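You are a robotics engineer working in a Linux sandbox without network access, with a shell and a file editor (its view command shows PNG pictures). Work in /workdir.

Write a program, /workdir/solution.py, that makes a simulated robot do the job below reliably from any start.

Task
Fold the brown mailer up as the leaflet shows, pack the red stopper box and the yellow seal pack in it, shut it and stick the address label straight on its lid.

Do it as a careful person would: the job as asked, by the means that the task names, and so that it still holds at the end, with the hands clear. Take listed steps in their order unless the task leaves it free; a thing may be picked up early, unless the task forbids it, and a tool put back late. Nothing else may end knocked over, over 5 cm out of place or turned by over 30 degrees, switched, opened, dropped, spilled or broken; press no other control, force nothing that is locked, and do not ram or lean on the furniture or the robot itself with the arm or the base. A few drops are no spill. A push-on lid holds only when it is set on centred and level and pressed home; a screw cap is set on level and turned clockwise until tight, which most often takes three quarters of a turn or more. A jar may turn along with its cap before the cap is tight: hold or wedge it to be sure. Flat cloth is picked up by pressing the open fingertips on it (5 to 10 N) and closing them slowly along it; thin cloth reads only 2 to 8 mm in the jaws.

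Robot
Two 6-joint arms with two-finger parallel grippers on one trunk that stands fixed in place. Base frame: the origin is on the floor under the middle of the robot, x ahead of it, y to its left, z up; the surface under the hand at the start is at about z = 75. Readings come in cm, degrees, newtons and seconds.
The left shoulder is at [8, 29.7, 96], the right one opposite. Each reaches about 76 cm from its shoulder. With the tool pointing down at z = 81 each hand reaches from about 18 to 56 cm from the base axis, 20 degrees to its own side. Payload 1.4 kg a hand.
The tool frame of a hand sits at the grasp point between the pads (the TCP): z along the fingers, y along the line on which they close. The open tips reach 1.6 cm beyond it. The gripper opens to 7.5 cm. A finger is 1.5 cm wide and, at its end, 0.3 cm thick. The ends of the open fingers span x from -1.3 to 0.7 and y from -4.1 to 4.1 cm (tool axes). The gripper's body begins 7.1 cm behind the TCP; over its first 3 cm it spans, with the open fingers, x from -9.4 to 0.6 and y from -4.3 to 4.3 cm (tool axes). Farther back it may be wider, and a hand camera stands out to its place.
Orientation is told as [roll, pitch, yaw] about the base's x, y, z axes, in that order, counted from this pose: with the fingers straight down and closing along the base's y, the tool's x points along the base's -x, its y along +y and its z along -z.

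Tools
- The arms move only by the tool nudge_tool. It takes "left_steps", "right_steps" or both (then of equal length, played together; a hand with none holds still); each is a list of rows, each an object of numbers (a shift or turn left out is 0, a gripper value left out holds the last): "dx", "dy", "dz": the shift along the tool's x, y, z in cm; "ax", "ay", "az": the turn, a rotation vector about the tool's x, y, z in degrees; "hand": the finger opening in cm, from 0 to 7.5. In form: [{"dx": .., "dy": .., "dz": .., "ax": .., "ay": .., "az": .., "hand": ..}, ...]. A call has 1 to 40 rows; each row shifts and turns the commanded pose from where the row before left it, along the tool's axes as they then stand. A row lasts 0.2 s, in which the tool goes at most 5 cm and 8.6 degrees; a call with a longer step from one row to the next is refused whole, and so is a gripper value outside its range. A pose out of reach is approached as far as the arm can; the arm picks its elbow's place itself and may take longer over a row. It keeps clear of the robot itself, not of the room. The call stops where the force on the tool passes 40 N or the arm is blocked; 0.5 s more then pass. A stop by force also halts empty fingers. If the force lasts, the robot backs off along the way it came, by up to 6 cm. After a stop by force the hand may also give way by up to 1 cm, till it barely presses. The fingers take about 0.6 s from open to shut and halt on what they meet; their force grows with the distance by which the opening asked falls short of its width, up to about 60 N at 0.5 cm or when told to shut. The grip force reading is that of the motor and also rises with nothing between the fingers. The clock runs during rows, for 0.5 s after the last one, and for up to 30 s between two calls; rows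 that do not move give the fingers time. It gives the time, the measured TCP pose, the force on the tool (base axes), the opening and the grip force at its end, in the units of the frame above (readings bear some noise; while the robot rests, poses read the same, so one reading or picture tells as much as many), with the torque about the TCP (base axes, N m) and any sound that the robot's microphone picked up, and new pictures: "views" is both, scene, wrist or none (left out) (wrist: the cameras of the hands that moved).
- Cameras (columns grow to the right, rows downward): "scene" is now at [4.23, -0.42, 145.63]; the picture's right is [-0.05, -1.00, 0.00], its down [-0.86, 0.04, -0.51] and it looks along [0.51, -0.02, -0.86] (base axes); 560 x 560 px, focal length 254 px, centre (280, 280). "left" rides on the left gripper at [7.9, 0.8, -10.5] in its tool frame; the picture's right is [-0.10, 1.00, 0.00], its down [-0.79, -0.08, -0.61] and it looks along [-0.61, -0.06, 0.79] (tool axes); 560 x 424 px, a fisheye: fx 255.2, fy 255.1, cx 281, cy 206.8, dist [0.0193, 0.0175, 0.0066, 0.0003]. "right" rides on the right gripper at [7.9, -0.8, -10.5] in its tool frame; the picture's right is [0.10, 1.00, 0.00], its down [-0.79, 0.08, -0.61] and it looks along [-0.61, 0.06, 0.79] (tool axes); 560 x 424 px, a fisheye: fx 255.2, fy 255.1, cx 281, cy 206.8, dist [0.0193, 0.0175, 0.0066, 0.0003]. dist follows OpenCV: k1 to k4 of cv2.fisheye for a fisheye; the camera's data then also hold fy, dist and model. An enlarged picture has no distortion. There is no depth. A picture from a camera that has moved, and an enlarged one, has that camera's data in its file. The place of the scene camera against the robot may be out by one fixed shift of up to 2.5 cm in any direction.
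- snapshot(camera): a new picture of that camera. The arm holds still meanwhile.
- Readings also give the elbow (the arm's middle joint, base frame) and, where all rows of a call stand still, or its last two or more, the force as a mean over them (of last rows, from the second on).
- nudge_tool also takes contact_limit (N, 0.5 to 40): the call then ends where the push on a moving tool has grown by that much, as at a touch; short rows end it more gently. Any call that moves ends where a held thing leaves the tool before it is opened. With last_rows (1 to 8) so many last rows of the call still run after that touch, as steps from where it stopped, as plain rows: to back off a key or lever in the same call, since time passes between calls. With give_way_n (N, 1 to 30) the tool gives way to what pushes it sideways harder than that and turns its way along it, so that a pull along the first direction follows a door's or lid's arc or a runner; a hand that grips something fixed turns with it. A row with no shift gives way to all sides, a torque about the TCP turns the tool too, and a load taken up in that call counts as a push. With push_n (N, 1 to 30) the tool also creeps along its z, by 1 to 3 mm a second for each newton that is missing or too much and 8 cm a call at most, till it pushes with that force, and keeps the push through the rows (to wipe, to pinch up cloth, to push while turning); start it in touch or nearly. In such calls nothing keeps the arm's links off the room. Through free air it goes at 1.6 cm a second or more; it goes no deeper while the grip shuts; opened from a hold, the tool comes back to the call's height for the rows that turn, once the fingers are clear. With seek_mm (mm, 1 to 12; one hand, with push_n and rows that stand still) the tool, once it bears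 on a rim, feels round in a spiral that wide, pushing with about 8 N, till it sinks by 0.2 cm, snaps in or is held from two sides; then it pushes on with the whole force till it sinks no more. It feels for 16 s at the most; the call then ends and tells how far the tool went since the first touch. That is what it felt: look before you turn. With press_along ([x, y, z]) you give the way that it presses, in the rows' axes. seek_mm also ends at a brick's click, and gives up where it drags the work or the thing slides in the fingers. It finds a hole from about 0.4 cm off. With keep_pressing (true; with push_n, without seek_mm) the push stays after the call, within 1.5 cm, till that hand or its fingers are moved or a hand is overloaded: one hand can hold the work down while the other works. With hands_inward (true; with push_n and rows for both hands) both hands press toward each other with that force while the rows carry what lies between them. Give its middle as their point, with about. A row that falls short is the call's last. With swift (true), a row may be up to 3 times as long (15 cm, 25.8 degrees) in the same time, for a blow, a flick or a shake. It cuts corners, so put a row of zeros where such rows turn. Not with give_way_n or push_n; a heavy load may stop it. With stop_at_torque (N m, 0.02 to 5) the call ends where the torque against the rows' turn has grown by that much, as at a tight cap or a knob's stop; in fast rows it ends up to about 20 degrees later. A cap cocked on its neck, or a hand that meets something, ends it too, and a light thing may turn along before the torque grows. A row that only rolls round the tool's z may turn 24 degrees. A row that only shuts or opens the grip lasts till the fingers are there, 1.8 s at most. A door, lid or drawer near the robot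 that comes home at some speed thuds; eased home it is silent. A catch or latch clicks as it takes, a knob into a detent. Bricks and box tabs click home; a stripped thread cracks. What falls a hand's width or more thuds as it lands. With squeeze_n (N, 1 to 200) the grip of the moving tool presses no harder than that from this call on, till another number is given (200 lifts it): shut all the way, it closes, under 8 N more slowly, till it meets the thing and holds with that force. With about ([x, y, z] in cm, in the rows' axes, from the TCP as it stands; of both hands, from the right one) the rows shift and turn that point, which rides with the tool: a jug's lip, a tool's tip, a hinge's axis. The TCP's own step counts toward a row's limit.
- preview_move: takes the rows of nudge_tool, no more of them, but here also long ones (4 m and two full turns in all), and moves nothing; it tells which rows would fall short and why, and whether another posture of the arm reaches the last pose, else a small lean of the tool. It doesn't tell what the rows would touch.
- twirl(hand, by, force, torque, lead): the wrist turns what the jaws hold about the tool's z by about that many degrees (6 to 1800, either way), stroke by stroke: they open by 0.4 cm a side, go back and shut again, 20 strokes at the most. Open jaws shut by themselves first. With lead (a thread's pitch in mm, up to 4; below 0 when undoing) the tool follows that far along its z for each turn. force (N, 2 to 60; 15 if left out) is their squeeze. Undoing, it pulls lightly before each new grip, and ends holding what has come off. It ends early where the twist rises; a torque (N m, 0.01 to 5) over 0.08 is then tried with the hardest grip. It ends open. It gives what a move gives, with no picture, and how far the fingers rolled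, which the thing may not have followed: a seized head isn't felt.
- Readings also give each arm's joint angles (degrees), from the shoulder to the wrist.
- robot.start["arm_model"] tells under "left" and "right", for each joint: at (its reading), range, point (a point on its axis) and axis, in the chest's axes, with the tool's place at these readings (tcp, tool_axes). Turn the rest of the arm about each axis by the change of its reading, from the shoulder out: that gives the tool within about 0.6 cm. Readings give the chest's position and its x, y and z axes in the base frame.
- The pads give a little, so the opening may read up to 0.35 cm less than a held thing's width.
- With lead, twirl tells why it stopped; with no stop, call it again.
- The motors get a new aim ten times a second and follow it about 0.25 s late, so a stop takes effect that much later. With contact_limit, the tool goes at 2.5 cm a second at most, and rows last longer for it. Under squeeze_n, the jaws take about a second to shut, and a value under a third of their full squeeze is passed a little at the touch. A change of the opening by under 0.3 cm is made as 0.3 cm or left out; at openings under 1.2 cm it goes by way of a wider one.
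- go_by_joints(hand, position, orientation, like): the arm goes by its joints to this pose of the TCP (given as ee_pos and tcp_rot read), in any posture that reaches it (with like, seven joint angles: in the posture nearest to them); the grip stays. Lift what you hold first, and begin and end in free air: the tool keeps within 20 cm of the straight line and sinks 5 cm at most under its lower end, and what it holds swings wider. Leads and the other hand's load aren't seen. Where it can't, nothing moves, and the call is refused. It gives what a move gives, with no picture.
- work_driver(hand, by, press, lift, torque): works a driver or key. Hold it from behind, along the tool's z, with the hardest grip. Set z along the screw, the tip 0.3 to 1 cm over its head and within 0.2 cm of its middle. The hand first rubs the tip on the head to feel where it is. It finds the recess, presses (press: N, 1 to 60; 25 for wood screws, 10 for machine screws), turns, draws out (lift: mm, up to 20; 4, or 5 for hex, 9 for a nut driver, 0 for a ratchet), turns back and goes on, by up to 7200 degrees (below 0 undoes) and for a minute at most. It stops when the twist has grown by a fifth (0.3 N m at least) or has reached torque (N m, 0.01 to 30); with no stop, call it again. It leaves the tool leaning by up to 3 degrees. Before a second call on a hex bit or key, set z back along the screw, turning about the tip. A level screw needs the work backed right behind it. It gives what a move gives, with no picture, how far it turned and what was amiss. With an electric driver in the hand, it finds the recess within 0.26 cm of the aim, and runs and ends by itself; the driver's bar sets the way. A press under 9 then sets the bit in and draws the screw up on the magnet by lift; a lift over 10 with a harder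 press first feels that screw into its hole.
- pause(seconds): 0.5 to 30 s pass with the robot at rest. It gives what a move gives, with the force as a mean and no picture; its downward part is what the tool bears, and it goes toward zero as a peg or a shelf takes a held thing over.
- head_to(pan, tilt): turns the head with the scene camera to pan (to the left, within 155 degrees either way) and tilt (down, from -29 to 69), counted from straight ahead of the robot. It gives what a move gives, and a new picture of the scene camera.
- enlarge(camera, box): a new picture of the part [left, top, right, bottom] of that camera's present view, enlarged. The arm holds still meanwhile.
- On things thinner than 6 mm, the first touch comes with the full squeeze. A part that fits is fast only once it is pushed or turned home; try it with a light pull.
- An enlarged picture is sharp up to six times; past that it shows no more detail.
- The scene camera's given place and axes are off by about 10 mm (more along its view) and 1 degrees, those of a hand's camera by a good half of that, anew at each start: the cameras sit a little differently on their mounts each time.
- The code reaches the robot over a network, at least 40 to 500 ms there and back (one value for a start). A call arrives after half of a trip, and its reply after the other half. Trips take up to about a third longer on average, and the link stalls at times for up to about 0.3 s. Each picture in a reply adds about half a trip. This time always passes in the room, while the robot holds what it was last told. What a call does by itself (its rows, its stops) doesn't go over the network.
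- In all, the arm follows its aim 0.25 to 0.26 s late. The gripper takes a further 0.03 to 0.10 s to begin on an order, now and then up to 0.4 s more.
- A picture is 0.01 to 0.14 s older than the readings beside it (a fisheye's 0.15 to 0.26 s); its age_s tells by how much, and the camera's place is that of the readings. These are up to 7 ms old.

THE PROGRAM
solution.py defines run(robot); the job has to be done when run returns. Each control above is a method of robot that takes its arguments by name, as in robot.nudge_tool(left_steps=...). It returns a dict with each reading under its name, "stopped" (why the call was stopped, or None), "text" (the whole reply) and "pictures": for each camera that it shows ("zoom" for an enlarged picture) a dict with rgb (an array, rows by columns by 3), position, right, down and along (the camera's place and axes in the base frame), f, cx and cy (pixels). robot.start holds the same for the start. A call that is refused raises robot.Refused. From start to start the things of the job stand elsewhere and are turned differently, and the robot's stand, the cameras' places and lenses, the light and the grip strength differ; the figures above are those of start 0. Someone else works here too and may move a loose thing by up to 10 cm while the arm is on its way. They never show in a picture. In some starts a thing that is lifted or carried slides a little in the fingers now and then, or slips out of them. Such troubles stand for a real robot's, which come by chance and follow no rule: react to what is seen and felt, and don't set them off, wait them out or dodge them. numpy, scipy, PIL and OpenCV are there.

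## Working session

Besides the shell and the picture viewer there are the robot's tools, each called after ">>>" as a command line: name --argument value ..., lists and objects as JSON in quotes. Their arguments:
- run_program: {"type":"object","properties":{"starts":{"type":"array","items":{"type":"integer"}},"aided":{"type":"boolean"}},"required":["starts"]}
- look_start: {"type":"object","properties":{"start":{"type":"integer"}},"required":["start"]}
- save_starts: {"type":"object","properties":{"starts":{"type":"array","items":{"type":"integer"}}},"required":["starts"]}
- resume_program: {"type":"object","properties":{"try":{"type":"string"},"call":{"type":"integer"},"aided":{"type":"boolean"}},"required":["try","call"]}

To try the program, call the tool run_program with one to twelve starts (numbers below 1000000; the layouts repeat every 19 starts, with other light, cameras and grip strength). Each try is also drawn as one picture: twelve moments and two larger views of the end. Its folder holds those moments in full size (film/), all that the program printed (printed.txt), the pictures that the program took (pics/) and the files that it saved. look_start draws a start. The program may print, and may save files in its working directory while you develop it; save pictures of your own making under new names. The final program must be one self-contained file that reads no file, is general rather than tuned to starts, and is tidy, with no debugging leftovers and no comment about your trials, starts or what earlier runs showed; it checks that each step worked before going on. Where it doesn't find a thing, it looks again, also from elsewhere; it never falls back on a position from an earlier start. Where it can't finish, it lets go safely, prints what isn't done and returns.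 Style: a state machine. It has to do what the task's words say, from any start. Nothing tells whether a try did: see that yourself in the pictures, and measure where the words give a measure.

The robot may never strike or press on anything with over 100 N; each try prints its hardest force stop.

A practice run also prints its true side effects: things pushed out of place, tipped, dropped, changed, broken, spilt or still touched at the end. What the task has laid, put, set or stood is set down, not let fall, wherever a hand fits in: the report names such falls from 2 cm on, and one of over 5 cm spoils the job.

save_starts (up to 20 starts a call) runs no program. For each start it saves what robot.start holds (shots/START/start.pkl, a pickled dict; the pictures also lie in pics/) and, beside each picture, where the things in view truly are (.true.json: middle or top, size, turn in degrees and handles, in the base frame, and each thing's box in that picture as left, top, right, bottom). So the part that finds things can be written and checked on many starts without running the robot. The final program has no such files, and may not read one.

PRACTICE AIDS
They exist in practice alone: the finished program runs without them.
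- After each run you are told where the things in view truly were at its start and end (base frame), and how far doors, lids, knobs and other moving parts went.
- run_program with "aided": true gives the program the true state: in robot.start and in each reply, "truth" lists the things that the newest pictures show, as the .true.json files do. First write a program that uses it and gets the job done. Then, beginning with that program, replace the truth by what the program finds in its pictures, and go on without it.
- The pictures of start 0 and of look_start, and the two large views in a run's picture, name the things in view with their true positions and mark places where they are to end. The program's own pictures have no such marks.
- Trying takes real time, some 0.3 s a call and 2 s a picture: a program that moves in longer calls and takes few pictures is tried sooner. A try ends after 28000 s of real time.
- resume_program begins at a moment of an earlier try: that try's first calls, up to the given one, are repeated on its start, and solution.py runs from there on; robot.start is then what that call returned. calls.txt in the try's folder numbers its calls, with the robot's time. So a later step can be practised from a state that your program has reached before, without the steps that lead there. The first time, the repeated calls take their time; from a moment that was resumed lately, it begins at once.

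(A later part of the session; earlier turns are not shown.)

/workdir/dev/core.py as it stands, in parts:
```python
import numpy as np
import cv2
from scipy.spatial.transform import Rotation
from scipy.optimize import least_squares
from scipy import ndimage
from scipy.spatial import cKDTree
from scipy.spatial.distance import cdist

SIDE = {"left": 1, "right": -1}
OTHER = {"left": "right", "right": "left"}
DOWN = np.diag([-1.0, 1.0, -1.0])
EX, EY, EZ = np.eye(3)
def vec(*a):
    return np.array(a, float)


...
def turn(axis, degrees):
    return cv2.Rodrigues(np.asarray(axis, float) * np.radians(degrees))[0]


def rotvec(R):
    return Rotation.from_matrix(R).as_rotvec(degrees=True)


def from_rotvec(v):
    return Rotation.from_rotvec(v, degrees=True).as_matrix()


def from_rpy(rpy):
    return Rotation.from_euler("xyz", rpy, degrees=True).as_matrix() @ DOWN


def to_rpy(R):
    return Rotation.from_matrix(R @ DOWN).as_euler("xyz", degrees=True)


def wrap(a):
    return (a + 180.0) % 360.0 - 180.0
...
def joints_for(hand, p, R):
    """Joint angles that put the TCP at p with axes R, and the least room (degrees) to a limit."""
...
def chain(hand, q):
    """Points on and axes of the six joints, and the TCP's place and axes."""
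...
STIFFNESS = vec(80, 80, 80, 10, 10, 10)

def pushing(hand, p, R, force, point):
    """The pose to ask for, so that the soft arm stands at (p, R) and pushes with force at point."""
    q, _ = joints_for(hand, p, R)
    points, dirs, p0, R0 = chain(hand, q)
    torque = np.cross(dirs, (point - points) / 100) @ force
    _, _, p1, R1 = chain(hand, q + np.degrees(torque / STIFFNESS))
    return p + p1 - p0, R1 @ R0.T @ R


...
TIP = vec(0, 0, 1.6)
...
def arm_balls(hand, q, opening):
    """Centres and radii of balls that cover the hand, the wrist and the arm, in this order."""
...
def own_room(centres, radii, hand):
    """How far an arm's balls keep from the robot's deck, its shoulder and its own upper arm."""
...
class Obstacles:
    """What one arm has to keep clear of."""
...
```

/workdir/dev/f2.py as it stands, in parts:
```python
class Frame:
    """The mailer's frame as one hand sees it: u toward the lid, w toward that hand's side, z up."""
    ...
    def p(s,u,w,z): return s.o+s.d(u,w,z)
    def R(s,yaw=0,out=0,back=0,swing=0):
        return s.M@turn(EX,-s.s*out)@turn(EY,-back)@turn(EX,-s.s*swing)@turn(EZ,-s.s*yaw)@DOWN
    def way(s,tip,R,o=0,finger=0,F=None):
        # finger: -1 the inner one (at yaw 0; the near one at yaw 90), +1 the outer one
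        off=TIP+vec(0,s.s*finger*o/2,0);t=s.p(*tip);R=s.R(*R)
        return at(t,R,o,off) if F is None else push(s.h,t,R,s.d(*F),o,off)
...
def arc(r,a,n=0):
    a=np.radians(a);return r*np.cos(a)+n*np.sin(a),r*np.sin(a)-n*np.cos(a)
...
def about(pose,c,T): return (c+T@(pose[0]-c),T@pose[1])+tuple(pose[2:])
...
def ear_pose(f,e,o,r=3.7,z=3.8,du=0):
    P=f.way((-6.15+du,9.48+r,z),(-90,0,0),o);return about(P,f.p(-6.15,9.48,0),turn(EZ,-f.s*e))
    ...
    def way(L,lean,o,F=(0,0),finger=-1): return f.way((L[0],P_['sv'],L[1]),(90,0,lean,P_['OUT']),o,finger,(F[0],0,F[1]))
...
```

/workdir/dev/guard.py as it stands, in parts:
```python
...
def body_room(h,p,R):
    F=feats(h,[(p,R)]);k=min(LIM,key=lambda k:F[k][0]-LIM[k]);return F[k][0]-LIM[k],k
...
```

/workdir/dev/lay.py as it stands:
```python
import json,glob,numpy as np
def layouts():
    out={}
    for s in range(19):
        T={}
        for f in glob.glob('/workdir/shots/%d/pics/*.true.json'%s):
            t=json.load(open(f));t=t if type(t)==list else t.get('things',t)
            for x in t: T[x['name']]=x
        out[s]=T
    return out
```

View /tmp/top.png

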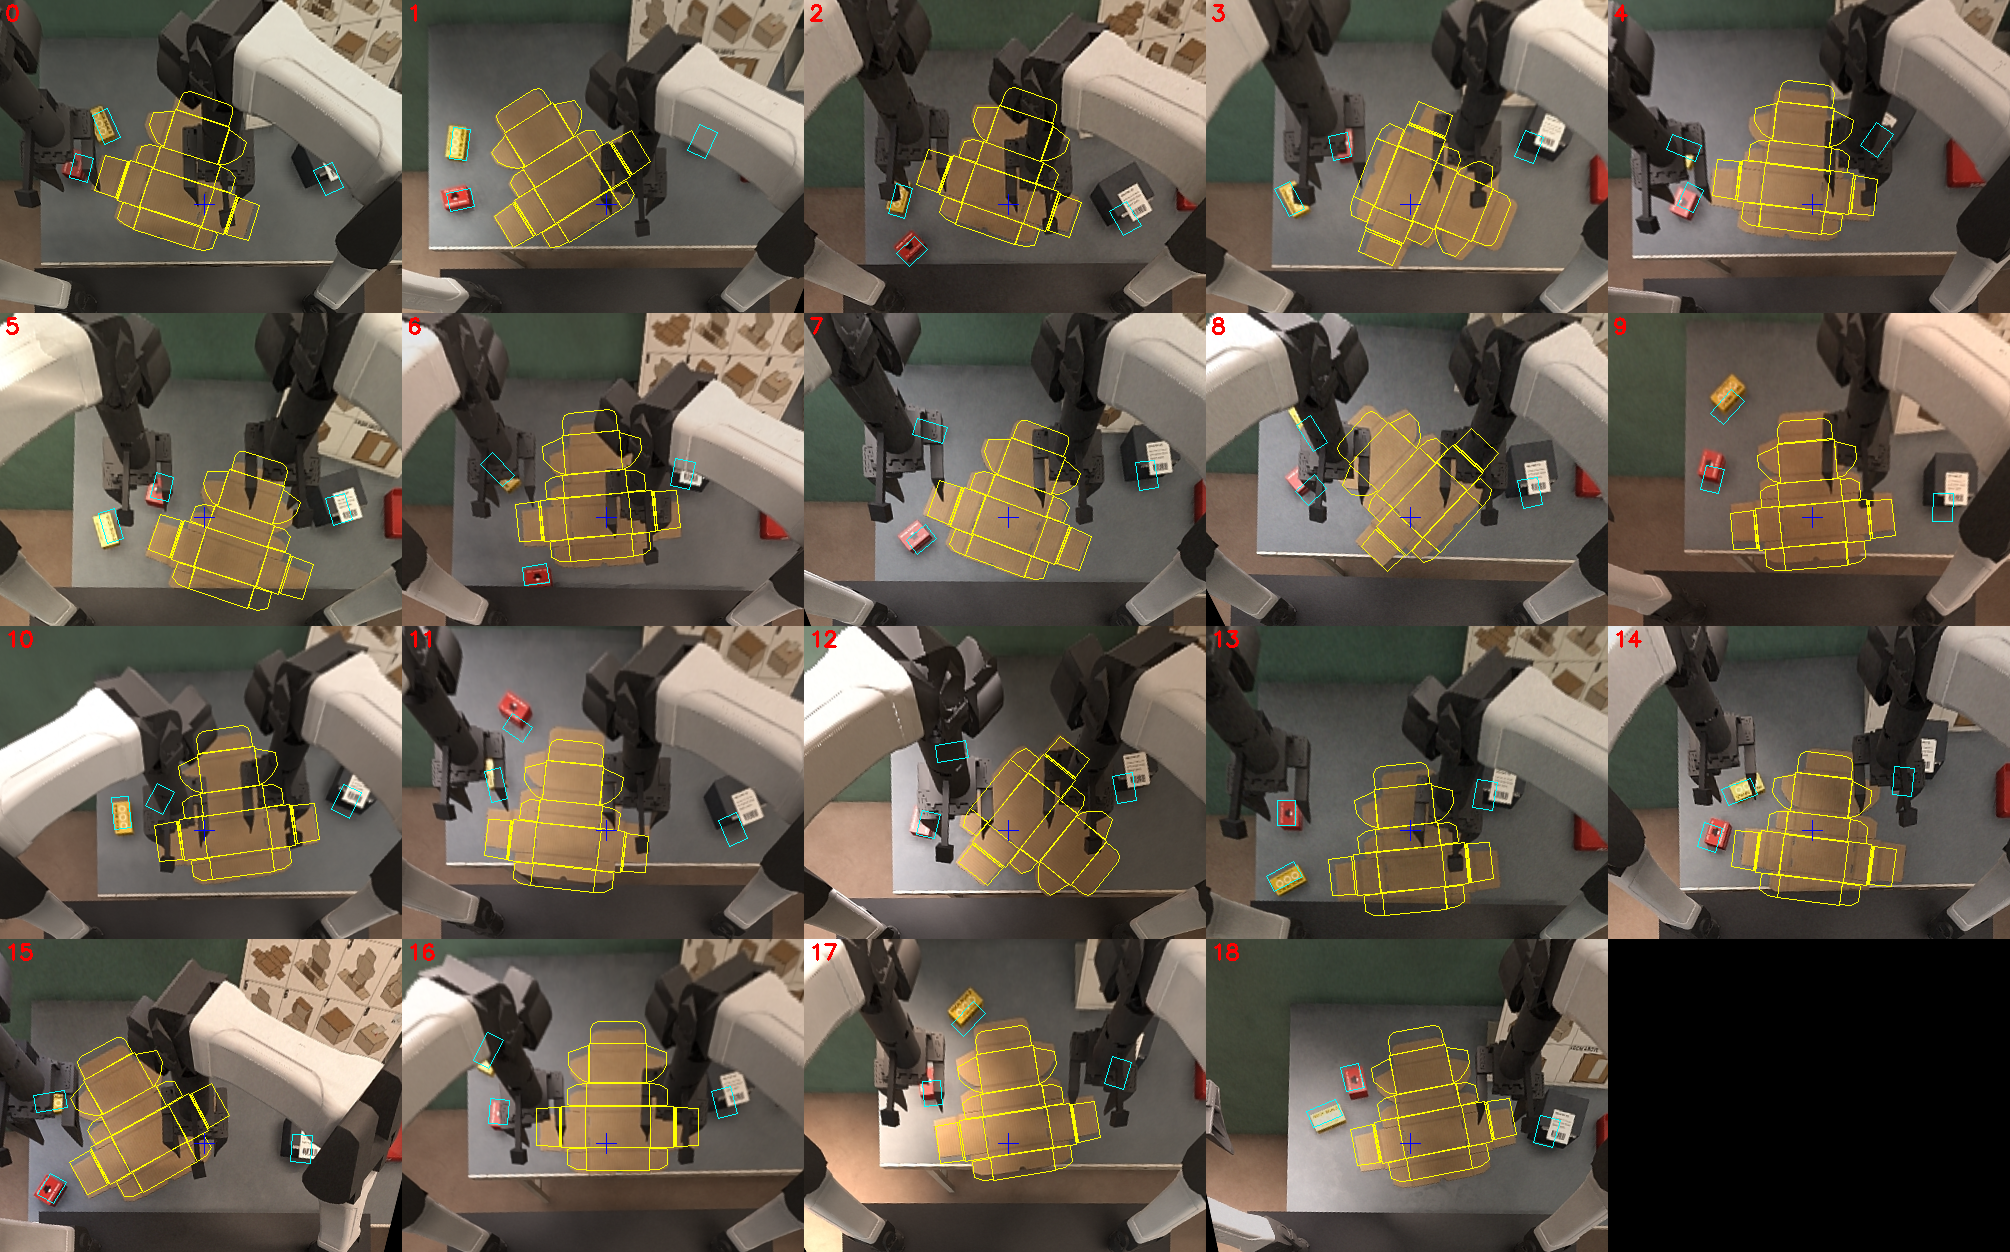

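```bash
cd /workdir/dev; cat guard.py | head -50; cat > feas.py <<'E'
from core import *
from guard import body_room,arm_room
exec(open('exp0.py').read());exec(open('f2.py').read())
def ear_grip(f,a,b):
    u,z=arc(4.2,a,-4.0);return (f.p(6.15+u,9.48,z+.12),f.R(0,0,b),0)
def keys(name,L,R,b=4):
    U=8.5;K=[]
    if name=='ears':
        for f in (L,R): K+=[(f.h,x) for x in (f.way((U,5.5,.25),(0,15,b)),f.way((U,5.5,10),(0,15,b)),f.way((U,16.4,0),(0,7,b),7.5,1),f.way((U,16.4,7),(0,7,b),7.5,1),f.way((U,13.6,4),(0,-18,b),7.5,1),f.way((U,16.6,.3),(0,35,b)),f.way((U,5.5,.8),(0,5,b)))]
    if name=='front':
        Q=(90,0,45,20);K=[('left',ear_grip(L,0,25)),('left',about(ear_grip(L,0,25),L.p(13,0,0),turn(L.M@EY,12))),('left',L.way((2.5,2.5,0),(25,20,8))),('left',L.way((2.5,2.5,10),(25,20,8)))]+[('right',R.way(p,Q,7.5,-1)) for p in ((-15,2,7),(-14.5,2,1.1),(-6,2,6),(0,2,1),(-8,2,8))]
    if name=='fears':
        for f in (L,R): K+=[(f.h,x) for x in (ear_pose(f,10,7.5,2.7,10,-1.8),ear_pose(f,10,7.5,2.7,3.8,-1.8),ear_pose(f,90,0),ear_pose(f,160,0),ear_pose(f,90,3,z=9))]
        K+=[('right',ear_grip(R,0,25)),('left',ear_grip(L,0,-2))]
    if name=='back':
        K+=[('left',about(ear_grip(L,0,-2),L.p(6.15,0,0),turn(L.M@-EY,a))) for a in (0,38)]+[('right',ear_grip(R,30,-2))]
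    if name in('lside','rside'):
        f,g=(L,R) if name=='lside' else (R,L)
        K+=[(f.h,x) for x in [f.way((-.5,26,2.5),(0,40,15)),f.way((-.5,27,8),(0,40,15))]+[f.way((-.5,w,z),(0,t,32),o,-1) for w,z,t,o in ((19.7,7.4,42,2),(12,11.3,45,6.7),(8.7,11,45,6.7))]+[f.way((-.5,10,4.4),(0,8,32),5.4,1),f.way((1.5,9.5,1),(0,0,38))]]
        if name=='lside': P=about(ear_grip(R,30,-2),R.p(6.15,0,0),turn(L.M@-EY,58));K+=[('right',P),('right',about(P,R.p(0,9.8,0),turn(EX,12)))]
        else: P=L.way((0,9.5,3),(0,0,32));K+=[('left',P),('left',about(P,L.p(0,9.8,0),turn(EX,-20)))]
    return K
def worst(name,x,y,yaw=0,**k):
    o,M=vec(x,y,75),turn(EZ,yaw);K=keys(name,Frame('left',o,M),Frame('right',o,M),**k)
    return min(min(joints_for(h,P[0],P[1])[1],body_room(h,P[0],P[1])[0]*5) for h,P in K)
if __name__=='__main__':
  for name,k in (('ears',{}),('ears',dict(b=14)),('front',{}),('fears',{}),('back',{}),('lside',{}),('rside',{})):
    print(name,k,' y=',*['%4d'%y for y in range(12,-10,-3)])
    for x in range(45,29,-2):
        r=[worst(name,x,y,**k) for y in range(12,-10,-3)]
        if max(r)>0: print('  x',x,*['%4.0f'%v for v in r])
E
python feas.py; python - <<E
from lay import *
import glob,json
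z=[]
for f in glob.glob('/workdir/shots/*/pics/000_scene.true.json'):
    t=json.load(open(f));t=t if type(t)==list else t['things'];z+=[x['centre'][2] for x in t if x['name']=='brown mailer']
print(set(z))
E
```

```text
from fitg import parts,segd
from core import *
def feats(h,poses):
    A=parts(h,poses);n=len(poses);F={};s=SIDE[h]
    rep=lambda *a:np.tile(vec(*a),(n,1))
    B=dict(trunk=(rep(0,0,20),rep(0,0,140)),base=(rep(6,30*s,86),rep(6,30*s,96)),upper=A['upper'])
    t=np.linspace(0,1,5)[:,None,None]
    for a in A:
        if a=='upper': continue
        g=a.rstrip('12')
        def put(b,d): F[g,b]=np.minimum(F.get((g,b),1e9),d)
        for b in B:
            if not (a=='fore' and b=='upper'): put(b,segd(*A[a],*B[b]))
        p=A[a][0]+t*(A[a][1]-A[a][0]);dx=p[...,0]-13.5;dz=p[...,2]-84
        put('deck',(np.hypot(np.maximum(dx,0),np.maximum(dz,0))+np.minimum(np.maximum(dx,dz),0)).min(0))
    return F
if __name__=='__main__':
    import pickle,re,collections
    ok=[];bad=[]
    for W,r in pickle.load(open('../runs/016_start9/prev.pkl','rb')):
        ms=re.findall(r'(left|right) hand would fall short: row (\d+)[^(]*\(row \d+: ([^;]*);',r)
        n=len(W['left']);first=min([int(m[1]) for m in ms]+[n+1])
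        ok+=W['left'][max(7,first-6):first-1]
        if ms and 'body' in ms[0][2] and first>8: bad.append(W['left'][first-1])
    Fo,Fb=feats('left',ok),feats('left',bad)
    lo={k:np.percentile(Fo[k],.3) for k in Fo};m=np.array([Fb[k]-lo[k] for k in Fo]);K=list(Fo);c=collections.Counter(m.argmin(0))
    for i,n in c.most_common(): print(K[i],n,'least ok %.1f'%lo[K[i]],np.round(np.percentile(m[i][m.argmin(0)==i],[0,25,50,75,100]),1))
    un=np.where(m.min(0)>2.5)[0];print(len(un))
    for i in un[:14]: print(np.round(bad[i][0]),np.round(to_rpy(bad[i][1])),np.round(joints_for('left',*bad[i])[0]))
LIM={('f','deck'):4.3,('b','deck'):6.3,('cam','deck'):4.5,('w','deck'):4.8,('link','deck'):7,('fore','deck'):9,('motor','deck'):7,('cam','base'):8,('f','base'):9.3,('b','base'):9.3,('w','base'):9.3,('link','base'):10,('cam','upper'):6.2,('f','upper'):8,('w','upper'):8,('b','upper'):8,('motor','upper'):9.5,('link','upper'):9.2}
def body_room(h,p,R):
    F=feats(h,[(p,R)]);k=min(LIM,key=lambda k:F[k][0]-LIM[k]);return F[k][0]-LIM[k],k
RAD=dict(upper=3.5,fore=3.5,link=3.8,motor=3,cam=2.3,f=1,w=1,b=1.3)
def arm_room(L,R,ol=7.5,orr=7.5):
    A,B=parts('left',[L],ol),parts('right',[R],orr);ka,kb=list(A),list(B)
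    a=np.array([A[k][:,0] for k in ka]);b=np.array([B[k][:,0] for k in kb]);i,j=np.meshgrid(range(len(ka)),range(len(kb)),indexing='ij');i,j=i.ravel(),j.ravel()
    r=np.array([RAD[k.rstrip('12')] for k in ka]);d=segd(a[i,0],a[i,1],b[j,0],b[j,1])-r[i]-r[j];m=d.argmin();return d[m],(ka[i[m]],kb[j[m]])
ears {}  y=   12    9    6    3    0   -3   -6   -9
  x 39  -63  -43  -25   -7   10   -7  -25  -43
  x 37  -48  -28   -9    8   17    8   -9  -28
  x 35  -34  -14    5   15   21   15    5  -14
  x 33  -20   -1   12   19   25   19   12   -1
  x 31   -7    9   17   23   28   23   17    9
ears {'b': 14}  y=   12    9    6    3    0   -3   -6   -9
  x 43  -59  -39  -20   -2   15   -2  -20  -39
  x 41  -44  -24   -5   14   27   14   -5  -24
  x 39  -30   -9   11   25   31   25   11   -9
  x 37  -17    5   22   29   35   29   22    5
  x 35   -3   18   26   32   37   32   26   18
  x 33   10   22   29   34   39   34   29   22
  x 31   17   25   31   36   41   36   31   25
front {}  y=   12    9    6    3    0   -3   -6   -9
  x 45   11   11   11    8   -2  -15  -28  -43
  x 43    1    1    1    1    1    1  -11  -26
fears {}  y=   12    9    6    3    0   -3   -6   -9
  x 41   -4   -0    4   -4  -14  -26  -39  -54
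  x 39   -6   -2    2    6    4   -8  -22  -37
  x 37   -8   -4   -0    4    9    4   -5  -20
  x 35  -10   -7   -3    2    7    2   -3   -7
  x 33  -13  -10   -5   -1    5   -1   -5  -10
  x 31  -16  -13   -8   -4    2   -4   -8  -13
back {}  y=   12    9    6    3    0   -3   -6   -9
  x 39  -34  -17   -2   12    4   -8  -22  -37
  x 37  -18   -1   14   20   19   10   -5  -20
  x 35   -2   15   21   25   25   21   13   -3
  x 33   13   21   25   29   29   26   22   13
  x 31   20   25   28   28   28   28   27   22
lside {}  y=   12    9    6    3    0   -3   -6   -9
  x 45   29   35   41   42   42   39   36   33
  x 43   30   36   37   37   37   34   31   29
  x 41   31   34   33   32   32   30   27   24
  x 39   30   29   28   27   28   26   22   20
  x 37   20   20   20   20   20   20   18   15
  x 35   10   10   10   10   10   10   10   10
  x 33    1    1    1    1    1    1    1    1
rside {}  y=   12    9    6    3    0   -3   -6   -9
  x 45   44   43   42   42   42   42   41   35
  x 43   39   38   37   37   37   37   37   36
  x 41   34   33   32   32   32   32   33   34
  x 39   30   28   27   27   28   27   28   29
  x 37   20   20   20   20   20   20   20   20
  x 35   10   10   10   10   10   10   10   10
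  x 33    1    1    1    1    1    1    1    1
{75.1}
```

```bash
cd /workdir/runs/028_start9; grep -n -E "^(9[6-9]|10[0-9]|11[0-9]) right|STOPPED|stage" log.txt | cut -c1-190 | head -40; cd ../../dev; python - <<E
import pickle
L=pickle.load(open('../runs/028_start9/log.pkl','rb'))
for i in (107,108,109):
    n,k,r,c=L[i-1];print(i,n,{a:(len(b) if type(b)==list else b) for a,b in k.items()},r['text'][:420].replace('\n',' | '))
print([k for k in L[108][2]])
E
```

```text
3:== stage 0
30:== stage 1
38:== stage 2
58:== stage 3
82:== stage 4
96:== stage 5
104:   !! STOPPED 96 stopped in row 2 (left hand): the held thing left the tool; the comman []
117:== stage 6
119:109 right t 211.1 at [ 41.44 -10.18  89.24] err [ 0.77 -0.27  1.91] [ 2.6 -4.7 -2.4] F [0.1, -1.3, -1.0] o 3.0 room 46
124:114 right t 216.9 at [41.7  -9.47 89.6 ] err [ 0.72 -0.28  2.24] [ 2.8 -5.3 -2.6] F [-2.3, -1.2, -0.6] o 0.0 room 57
125:115 right t 219.3 at [ 43.66 -21.05  86.12] err [ 0.59 -0.14  1.94] [ 2.5 -5.2 -2.8] F [-0.7, 1.1, 0.7] o 0.0 room 46
127:117 right t 222.8 at [ 44.46 -16.94  80.96] err [ 1.47 -0.63  1.78] [ 1.9 -4.9 -3. ] F [1.5, -2.8, -0.3] o 0.0 room 50
137:   !! STOPPED 127 stopped in row 17 (right hand): the force on the tool passed its limit []
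146:   !! STOPPED 135 stopped in row 24 (right hand): the force on the tool passed its limit []
155:   !! STOPPED 143 stopped in row 24 (right hand): the force on the tool passed its limit []
107 enlarge {'camera': 'scene', 'box': 4} 6.44 times; it has an f, cx and cy of its own
108 nudge_tool {'left_steps': 1, 'squeeze_n': 25} time: 208.9 | left_ee_pos: [39.96, 8.95, 79.11] | left_tcp_rot: [-1.3, -32.0, -5.1] | left_ft_force: [-0.2, 0.2, 1.3] | left_mean force: [0.67, -0.1, -0.15] | left_moment: [-0.2, 0.16, 0.27] | left_opening: 0.92 | left_grasp_force: 33.7 | left_joint angles: [35.0, 26.3, 0.0, 121.9, 2.8, 104.2, 25.8] | left_elbow: [17.2, 22.1, 119.72] | right_ee_pos: [40.67, -9.91, 79.33] | right_tcp_rot: [-1.8, -51.1, -4.9] | right_ft_force: [-0.9, -0.9, 0.
109 nudge_tool {'right_steps': 7} time: 211.1 | left_ee_pos: [40.19, 8.77, 79.27] | left_tcp_rot: [-1.7, -32.6, -5.0] | left_ft_force: [0.2, -0.6, -0.2] | left_moment: [-0.13, 0.07, 0.18] | left_opening: 0.88 | left_grasp_force: 31.6 | left_joint angles: [35.0, 26.2, 0.0, 121.9, 2.2, 104.2, 25.8] | left_elbow: [17.21, 22.21, 119.7] | right_ee_pos: [41.44, -10.18, 89.24] | right_tcp_rot: [3.7, -55.4, -11.7] | right_ft_force: [0.1, -1.3, -1.0] | right_moment: [0.04, -0.03, -0
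['left_ee_pos', 'left_tcp_rot', 'left_ft_force', 'left_moment', 'left_opening', 'left_grasp_force', 'left_joint angles', 'left_elbow', 'right_ee_pos', 'right_tcp_rot', 'right_ft_force', 'right_moment', 'right_opening', 'right_grasp_force', 'right_joint angles', 'right_elbow', 'left_mean force', 'right_mean force', 'stopped', 'text', 'time', "right joints allow a turn about the tool's z of", 'chest position', 'chest axes', 'head pan, tilt', 'truth', 'pictures']
```

```bash
cd /workdir/dev; python - <<E
import pickle,glob
from core import *
for run in ['027_start9','027_start28','027_start47','028_start9','028_start28','028_start47','028_start66','031_start28']:
    L=pickle.load(open('../runs/%s/log.pkl'%run,'rb'));out=[]
    for h in SIDE:
        prev=None;free=None;mx=(0,0)
        for i,(n,k,r,c) in enumerate(L):
            if n!='nudge_tool' or h+'_steps' not in k: continue
            p,R=np.array(r[h+'_ee_pos']),from_rpy(r[h+'_tcp_rot']);e=np.linalg.norm(p-c[h][0]);a=np.linalg.norm(rotvec(R@c[h][1].T));F=np.linalg.norm(r[h+'_ft_force'])
            if p[2]>86 and F<4 and (r[h+'_opening']>2 or r[h+'_opening']<.05): out.append('%s%d %.1f/%.1f(%.1f/%.0f)'%(h[0],i+1,e,a,*mx)) if (e>1.1 or a>2.5 or mx[0]>5) else 0;mx=(0,0)
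            else: mx=max(mx,(e,a))
    print(run,*out[:16])
L=pickle.load(open('../runs/028_start9/log.pkl','rb'))
for i in range(84,110):
    n,k,r,c=L[i-1];h='right'
    if n=='nudge_tool':
        p,R=np.array(r[h+'_ee_pos']),from_rpy(r[h+'_tcp_rot']);print(i,[a[0]+str(len(b)) for a,b in k.items() if 'steps' in a],np.round(p-c[h][0],1),np.round(rotvec(R@c[h][1].T),1),r[h+'_ft_force'],r[h+'_opening'],str(r['stopped'])[:150])
print(L[108][1])
E
```

```text
027_start9 l25 0.5/0.7(5.8/9) l52 0.5/0.7(9.0/14) l124 0.4/0.7(5.3/9) l145 0.4/0.6(6.9/12) r13 0.6/0.9(5.6/8) r50 0.2/0.2(10.0/17) r127 0.4/1.2(5.3/7)
027_start28 l25 0.5/0.8(5.8/9) l52 0.5/0.7(9.2/14) l129 0.3/0.1(5.2/8) l152 0.5/0.5(7.2/12) r13 0.5/0.9(5.6/8) r50 0.2/0.2(6.6/10) r131 0.4/0.3(5.6/8) r217 3.1/9.0(6.5/14) r219 2.8/5.7(0.0/0) r221 3.0/5.6(0.0/0) r222 1.4/4.4(0.0/0) r224 2.8/5.7(0.0/0) r226 2.8/4.9(0.0/0)
027_start47 l25 0.4/0.5(5.8/9) l53 0.2/0.7(9.1/14) l124 0.4/0.4(5.3/8) r13 0.4/0.8(5.6/8) r50 0.3/0.3(13.7/24) r130 0.3/0.2(5.1/7) r145 6.5/24.3(5.4/1) r146 10.2/22.4(0.0/0) r148 11.6/19.0(0.0/0)
028_start9 l25 0.4/0.7(5.8/9) l51 0.2/0.5(9.1/14) r13 0.6/0.7(5.6/8) r48 0.3/0.4(9.3/16) r109 2.1/5.9(2.9/5) r114 2.4/6.5(0.0/0) r115 2.0/6.4(0.0/0)
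028_start28 l25 0.5/0.9(5.8/9) l50 0.4/0.7(9.2/14) l134 0.5/0.4(6.9/13) l156 0.5/0.4(6.9/12) r13 0.4/0.7(5.6/8) r48 0.2/0.4(9.3/15) r137 0.4/0.2(7.6/11) r220 4.7/3.4(3.8/7) r226 0.4/0.6(5.3/4) r228 5.7/4.7(0.0/0) r229 6.5/23.7(0.0/0)
028_start47 l25 0.5/0.9(5.8/9) l50 0.4/0.6(9.2/14) l132 0.3/0.4(5.4/10) l180 0.4/0.6(13.7/20) r13 0.4/0.7(5.6/8) r48 0.2/0.4(9.2/16) r135 0.2/0.3(5.8/9) r154 2.3/3.9(1.5/3) r163 3.4/5.8(0.0/0) r164 6.9/26.0(0.0/0) r168 1.4/2.8(0.0/0) r172 0.4/0.6(5.2/9) r182 0.5/1.0(7.9/13)
028_start66 l25 0.5/0.6(5.9/9) r13 0.5/0.8(5.6/8)
031_start28 l23 1.7/3.7(2.1/6) r47 1.7/3.7(0.0/0) r49 1.5/2.5(0.0/0) r51 2.4/3.6(0.0/0) r53 3.1/5.3(0.0/0) r64 0.6/0.9(8.7/16)
85 ['r14'] [-0.2  0.6  0.6] [1.2 0.8 1.2] [-4.3, 0.7, 7.7] 0.2 None
87 ['r4'] [1.4 1.3 2.2] [ 3.2 -4.1  0.1] [-3.5, 0.5, 6.0] 0.2 None
89 ['l7'] [1.4 1.3 2.2] [ 3.1 -4.1  0. ] [-2.8, -0.9, 6.7] 0.2 None
90 ['r5'] [1.4 0.9 2.3] [ 1.4 -4.8  0.3] [-7.7, -1.5, 11.9] 0.2 None
91 ['l7'] [1.4 0.9 2.3] [ 1.4 -4.8  0.3] [-3.9, -0.4, 8.2] 0.2 None
92 ['r5'] [1.4 1.3 2.2] [ 4.  -4.5 -0.4] [-3.9, -2.0, 8.1] 0.2 None
94 ['l28'] [1.6 0.6 2.1] [ 3.5 -5.  -2.7] [-2.4, -2.6, 6.1] 0.2 None
96 ['l7'] [1.8 0.2 2.2] [ 2.8 -5.5 -3. ] [0.0, 0.2, 0.4] 0.2 stopped in row 2 (left hand): the held thing left the tool; the commanded pose is now the measured one
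97 ['l7'] [1.8 0.2 2.2] [ 2.6 -5.3 -3. ] [0.2, -0.5, 1.2] 0.2 None
98 ['l7'] [1.9 0.1 2.3] [ 2.6 -5.9 -3.6] [-0.9, -1.7, 1.9] 0.2 None
100 ['l1'] [1.9 0.1 2.3] [ 2.7 -5.9 -3.5] [-1.3, -0.4, 2.3] 0.2 None
102 ['l14'] [1.8 0.  2.2] [ 2.4 -5.4 -3.5] [-0.2, -1.3, 0.6] 0.2 None
104 ['l1'] [1.8 0.  2.2] [ 2.4 -5.4 -3.6] [-0.5, 0.6, 1.7] 0.2 None
106 ['l9'] [1.8 0.1 2.2] [ 2.6 -5.5 -3.4] [-0.8, -0.1, 0.0] 0.2 None
108 ['l1'] [1.8 0.2 2.2] [ 2.9 -5.3 -3.2] [-0.9, -0.9, 0.3] 0.2 None
109 ['r7'] [ 0.8 -0.3  1.9] [ 2.6 -4.7 -2.4] [0.1, -1.3, -1.0] 3.0 None
{'right_steps': [{'dx': -1.4087125675557037, 'dy': 0.077679016820634, 'dz': -0.13420171186627947, 'ax': 0.21205234173191184, 'ay': -2.4256539395756525, 'az': 2.3882936080814208}, {'dx': -1.4086856106738865, 'dy': 0.1360288584713204, 'dz': -0.07494149087637225, 'ax': 0.21205234173191184, 'ay': -2.4256539395756525, 'az': 2.3882936080814208}, {'dx': 0.0, 'dy': 0.0, 'dz': 0.0, 'ax': 0.0, 'ay': 0.0, 'az': 0.0, 'hand': 3.0}, {'dx': -1.556486297052042, 'dy': -0.03944959262757629, 'dz': -1.2553063915756744, 'ax': 0.0, 'ay': 0.0, 'az': 0.0, 'hand': 3.0}, {'dx': -1.556486297052042, 'dy': -0.03944959262757629, 'dz': -1.2553063915756744, 'ax': 0.0, 'ay': 0.0, 'az': 0.0, 'hand': 3.0}, {'dx': -1.556486297052042, 'dy': -0.03944959262757629, 'dz': -1.2553063915756744, 'ax': 0.0, 'ay': 0.0, 'az': 0.0, 'hand': 3.0}, {'dx': -1.556486297052042, 'dy': -0.03944959262757629, 'dz': -1.2553063915756744, 'ax': 0.0, 'ay': 0.0, 'az': 0.0, 'hand': 3.0}]}
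```

```bash
cd /workdir/dev; python - <<E
import pickle,re
from feas import *
ok=[];bad=[]
for W,r in pickle.load(open('../runs/016_start9/prev.pkl','rb')):
    ms=re.findall(r'(left|right) hand would fall short: row (\d+)[^(]*\(row \d+: ([^;]*);',r)
    n=len(W['left']);first=min([int(m[1]) for m in ms]+[n+1])
    ok+=W['left'][max(7,first-6):first-1]
    if ms and 'body' in ms[0][2] and first>8: bad.append(W['left'][first-1])
def own(h,P): return own_room(*arm_balls(h,joints_for(h,P[0],P[1])[0],7.5),h)
a=np.array([own('left',P) for P in ok]);b=np.array([own('left',P) for P in bad])
print(len(a),np.round(np.percentile(a,[0,1,5,10]),1),len(b),np.round(np.percentile(b,[10,50,75,90,95,100]),1))
for name,x,y in (('front',43,1),('front',44,3),('front',45,9),('fears',37,0),('lside',38,0),('rside',43,7)):
    o,M=vec(x,y,75),np.eye(3);K=keys(name,Frame('left',o,M),Frame('right',o,M));print(name,x,y,[round(own(h,P),1) for h,P in K])
for p in ((22,40,100),(20,42,100),(24,38,100)): print(p,joints_for('left',vec(*p),DOWN),own('left',(vec(*p),DOWN)),body_room('left',vec(*p),DOWN))
E
```

```text
2238 [-2.6 -1.5 -0.6 -0.1] 279 [-1.7 -0.3  0.2  0.5  0.8  2.8]
front 43 1 [np.float64(19.0), np.float64(18.6), np.float64(17.2), np.float64(18.2), np.float64(3.6), np.float64(2.5), np.float64(11.4), np.float64(13.6), np.float64(10.2)]
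front 44 3 [np.float64(19.0), np.float64(18.3), np.float64(18.2), np.float64(18.0), np.float64(4.4), np.float64(3.3), np.float64(12.4), np.float64(14.5), np.float64(11.1)]
front 45 9 [np.float64(18.8), np.float64(18.4), np.float64(18.3), np.float64(17.8), np.float64(5.3), np.float64(3.9), np.float64(13.4), np.float64(15.6), np.float64(12.0)]
fears 37 0 [np.float64(9.3), np.float64(7.7), np.float64(9.5), np.float64(10.5), np.float64(12.9), np.float64(9.3), np.float64(7.7), np.float64(9.5), np.float64(10.5), np.float64(12.9), np.float64(16.0), np.float64(15.1)]
lside 38 0 [np.float64(7.1), np.float64(8.9), np.float64(4.8), np.float64(5.5), np.float64(5.3), np.float64(4.7), np.float64(5.8), np.float64(7.1), np.float64(7.1)]
rside 43 7 [np.float64(12.1), np.float64(13.4), np.float64(9.7), np.float64(10.1), np.float64(10.1), np.float64(9.6), np.float64(10.8), np.float64(10.0), np.float64(9.9)]
(22, 40, 100) (array([-26.11391263,  -9.64942422, 108.8544746 ,  80.79494962,
        90.        , -26.11391263]), np.float64(7.205050376272695)) 5.474834711914899 (np.float64(7.1483613573331555), ('cam', 'upper'))
(20, 42, 100) (array([-33.11134196, -11.28406285, 110.17726848,  81.10679437,
        90.        , -33.11134196]), np.float64(6.8932056326175655)) 6.525672518188654 (np.float64(6.432419425976969), ('f', 'upper'))
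(24, 38, 100) (array([-19.65382406,  -7.33530907, 106.89905755,  80.43625153,
        90.        , -19.65382406]), np.float64(7.563748473552039)) 4.860717798971815 (np.float64(6.356045424695494), ('cam', 'upper'))
```

```bash
cd /workdir/dev; mkdir -p fin; cp core.py fin/a_core.py; cd fin
python - <<'E'
s=open('a_core.py').read()
s=s.replace('''import numpy as np
import cv2
from scipy.spatial.transform import Rotation
from scipy.optimize import least_squares
from scipy import ndimage
from scipy.spatial import cKDTree
from scipy.spatial.distance import cdist
''','''"""Fold the mailer, pack it, shut it and label it."""
import itertools
import re
from collections import Counter, namedtuple

import cv2
import numpy as np
from scipy import ndimage
from scipy.optimize import least_squares
from scipy.spatial import cKDTree
from scipy.spatial.distance import cdist
from scipy.spatial.transform import Rotation


class Trouble(Exception):
    """A step did not go as it should."""


Pose = namedtuple("Pose", "p R opening", defaults=(None,))
''')
s=s.replace('''def pushing(hand, p, R, force, point):
    """The pose to ask for, so that the soft arm stands at (p, R) and pushes with force at point."""
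    q, _ = joints_for(hand, p, R)
    points, dirs, p0, R0 = chain(hand, q)
    torque = np.cross(dirs, (point - points) / 100) @ force
    _, _, p1, R1 = chain(hand, q + np.degrees(torque / STIFFNESS))
    return p + p1 - p0, R1 @ R0.T @ R
''','''def pushing(hand, pose, force, point):
    """The pose to ask for, so that the soft arm stands at pose and pushes with force at point."""
    q, _ = joints_for(hand, pose.p, pose.R)
    points, dirs, p0, R0 = chain(hand, q)
    torque = np.cross(dirs, (point - points) / 100) @ force
    _, _, p1, R1 = chain(hand, q + np.degrees(torque / STIFFNESS))
    return Pose(pose.p + p1 - p0, R1 @ R0.T @ pose.R, pose.opening)


def swung(pose, centre, T):
    return Pose(centre + T @ (pose.p - centre), T @ pose.R, pose.opening)


def shifted(pose, shift):
    return pose._replace(p=pose.p + shift)


def opened(pose, opening):
    return pose._replace(opening=opening)


def backed(pose, distance):
    return shifted(pose, -distance * pose.R[:, 2])
''')
s=s.replace('''def to_rpy(R):
    return Rotation.from_matrix(R @ DOWN).as_euler("xyz", degrees=True)


''','''def heading(v):
    return np.degrees(np.arctan2(v[1], v[0]))


''')
open('a_core.py','w').write(s)
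E
cat > c_arms.py <<'E'
def parking(hand, opening=0):
    return Pose(vec(22, 40 * SIDE[hand], 100), DOWN, opening)


class Arms:
    """The two arms, with the pose that each hand was last told to take."""

    def __init__(self, robot):
        self.robot, self.now, self.clicks = robot, dict(robot.start), 0
        self.aim = {hand: self.pose(hand) for hand in SIDE}

    def call(self, name, **arguments):
        try:
            reply = getattr(self.robot, name)(**arguments)
        except self.robot.Refused as refusal:
            raise Trouble(f"the robot refused a call: {refusal}") from refusal
        self.now.update(reply)
        self.clicks += "click" in str(reply.get("heard"))
        return reply

    def pose(self, hand):
        return Pose(np.array(self.now[hand + "_ee_pos"], float), from_rpy(self.now[hand + "_tcp_rot"]))

    def opening(self, hand):
        return self.now[hand + "_opening"]

    def joints(self, hand):
        return np.delete(self.now[hand + "_joint angles"], 2)

    def balls(self, hand):
        return arm_balls(hand, self.joints(hand), self.opening(hand))

    def point(self, hand, offset):
        """Where a point that rides with the tool is now."""
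        pose = self.pose(hand)
        return pose.p + pose.R @ offset

    def rows(self, ways, speed, spin):
        """The rows that lead through the poses, and for each row the pose that it heads for."""
        rows, legs, last = {hand: [] for hand in ways}, [], dict(self.aim)
        for leg, goals in enumerate(zip(*ways.values())):
            steps = {hand: (goal.p - last[hand].p, rotvec(last[hand].R.T @ goal.R)) for hand, goal in zip(ways, goals)}
            count = int(np.ceil(max(max(1, np.linalg.norm(shift) / speed, np.linalg.norm(angle) / spin)
                                    for shift, angle in steps.values())))
            legs += [leg] * count
            for (hand, (shift, angle)), goal in zip(steps.items(), goals):
                for i in range(count):
                    R = last[hand].R @ from_rotvec(angle * i / count)
                    row = dict(zip(("dx", "dy", "dz", "ax", "ay", "az"), (np.r_[shift @ R, angle] / count).tolist()))
                    rows[hand].append(row if goal.opening is None else {**row, "hand": float(goal.opening)})
                last[hand] = goal
        return rows, legs

    def move(self, ways, speed=3.0, spin=7.0, **options):
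        """Take each hand through its poses, in rows of at most speed (cm) and spin (degrees)."""
        length = max(map(len, ways.values()))
        ways = {hand: list(way) + [way[-1]] * (length - len(way)) for hand, way in ways.items()}
        rows, legs = self.rows(ways, speed, spin)
        for first in range(0, len(legs), 40):
            steps = {hand + "_steps": rows[hand][first:first + 40] for hand in ways}
            reply = self.call("nudge_tool", **steps, **options)
            if any("out of reach" in key for key in reply):
                self.aim.update({hand: self.pose(hand) for hand in ways})
                raise Trouble("a pose was out of reach")
            if reply["stopped"]:
                # A stop makes both hands' measured poses their commanded ones.
                meant, self.aim = self.aim, {hand: self.pose(hand) for hand in SIDE}
                row = re.search(r"row (\d+).*left the tool", reply["stopped"])
                if not row:
                    raise Trouble(reply["stopped"])
                leg = legs[min(first + max(int(row[1]) - 1, 0), len(legs) - 1)]
                rest = {hand: ways[hand][leg:] if hand in ways else [opened(meant[hand], None)] for hand in SIDE}
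                return self.move(rest, speed, spin)
        self.aim.update({hand: way[-1] for hand, way in ways.items()})

    def go(self, hand, *way, **options):
        self.move({hand: way}, **options)

    def settle(self, hand, p, rounds=3):
        """Make up for the soft joints until the TCP stands at p."""
        for _ in range(rounds):
            error = p - self.pose(hand).p
            size = np.linalg.norm(error)
            if size < 0.25:
                break
            self.go(hand, shifted(self.aim[hand], 0.9 * error * min(1, 3 / size)), speed=0.6)

    def way_to(self, hand, pose, points):
        """Poses that lead through free air to pose, clear of the points and of the other arm."""
        goal, room = joints_for(hand, pose.p, pose.R)
        if room < 0:
            raise Trouble(f"the {hand} hand cannot reach its place")
        start = joints_for(hand, *self.aim[hand][:2])[0]
        opening = self.opening(hand) if pose.opening is None else pose.opening
        route, tight = Obstacles(hand, points, self.balls(OTHER[hand])).route(start, goal, opening)
        note("route", hand, len(route), round(tight, 1)) if tight > 0.3 or len(route) > 2 else 0
        way = []
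        for a, b in zip(route, route[1:]):
            for count in itertools.count(max(1, int(np.abs(b - a).max() / 6))):
                leg = [Pose(*chain(hand, q)[2:], pose.opening) for q in np.linspace(a, b, count + 1)]
                if all(np.linalg.norm(m.p - n.p) < 2.95 and np.linalg.norm(rotvec(m.R.T @ n.R)) < 6.95
                       for m, n in zip(leg, leg[1:])):
                    break
            way += leg[1:]
        return way[:-1] + [pose]
E
cat > z_dev.py <<'E'
import pickle as _pickle, time as _time
_LOG = []
def note(*a):
    def f(x):
        if isinstance(x, (float, np.floating)): return '%.2f' % x
        if isinstance(x, np.ndarray): return str(np.round(x, 1).tolist()).replace(' ', '')
        return str(x)
    print(len(_LOG), *map(f, a), file=open('log.txt', 'a'))
class Logged:
    def __init__(s, robot):
        s.robot = robot; s.start = robot.start; s.Refused = robot.Refused; s.last = dict(robot.start); s.said = {}
    def __getattr__(s, name):
        def call(**k):
            r = getattr(s.robot, name)(**k); s.last.update(r)
            keep = {a: b for a, b in s.last.items() if a not in ('text', 'arm_model', 'heard', 'pictures', 'truth') and 'reach' not in a}
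            keep.update({a: b for a, b in r.items() if a != 'text'})
            _LOG.append((name, k, keep))
            for a, b in r.items():
                if (a in ('heard', 'stopped') and b) or 'out of reach' in a: note('  !!', a, str(b)[:170])
            for h in SIDE:
                if h + '_steps' in k:
                    p, R = vec(*r[h + '_ee_pos']), from_rpy(r[h + '_tcp_rot'])
                    note('   .', h[0], 't%.0f' % r['time'], 'tip', p + R @ TIP, 'F', vec(*r[h + '_ft_force']), 'o', r[h + '_opening'])
            if name == 'enlarge':
                out = []
                for t in r.get('truth', []):
                    n = t['name'].replace('brown mailer', '').strip().replace('left ', 'L').replace('right ', 'R').replace('front ', 'f').replace('back ', 'b').replace(' wall', '').replace('lid wing', 'wing').replace(' flap', '')
                    v = round(t['now']) if 'now' in t else '%s %s %s' % (str(t['centre']).replace(' ', ''), t['yaw'] + (90 if n in ('', 'address label') else 0), t['tilt'])
                    if s.said.get(n, 0) != v: out.append('%s %s' % (n[:6] or 'M', v))
                    s.said[n] = v
                if out: note('  T', '; '.join(out))
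            return r
        return call
def save_log(): _pickle.dump(_LOG, open('log.pkl', 'wb'))
E
cd ..; python - <<'E'
s=open('vis.py').read()
open('fin/b_shape.py','w').write(s)
E
echo ok
```

```text
ok
```

```bash
cd /workdir/dev; python - <<E
from core import *
for d in range(14,74,4):
    o=[]
    for lean in range(-20,75,5):
        az=-20;R=turn(EZ,az)@turn(EY,-lean)@DOWN;p=vec(6,30,75)+turn(EZ,az)@EX*d-R@vec(.6,0,1.6)
        r=min(joints_for('left',p+EZ*z,R)[1] for z in (-1,6));w=own_room(*arm_balls('left',joints_for('left',p,R)[0],0),'left')
        if r>10 and w>1: o.append(lean)
    print(d,o[:1],o[-1:],end=' | ')
E
```

```text
14 [-20] [-20] | 18 [-20] [-10] | 22 [-20] [0] | 26 [-20] [15] | 30 [-20] [45] | 34 [-20] [55] | 38 [-10] [60] | 42 [-5] [60] | 46 [0] [65] | 50 [10] [70] | 54 [20] [70] | 58 [30] [70] | 62 [35] [70] | 66 [45] [70] | 70 [55] [70] | 
```

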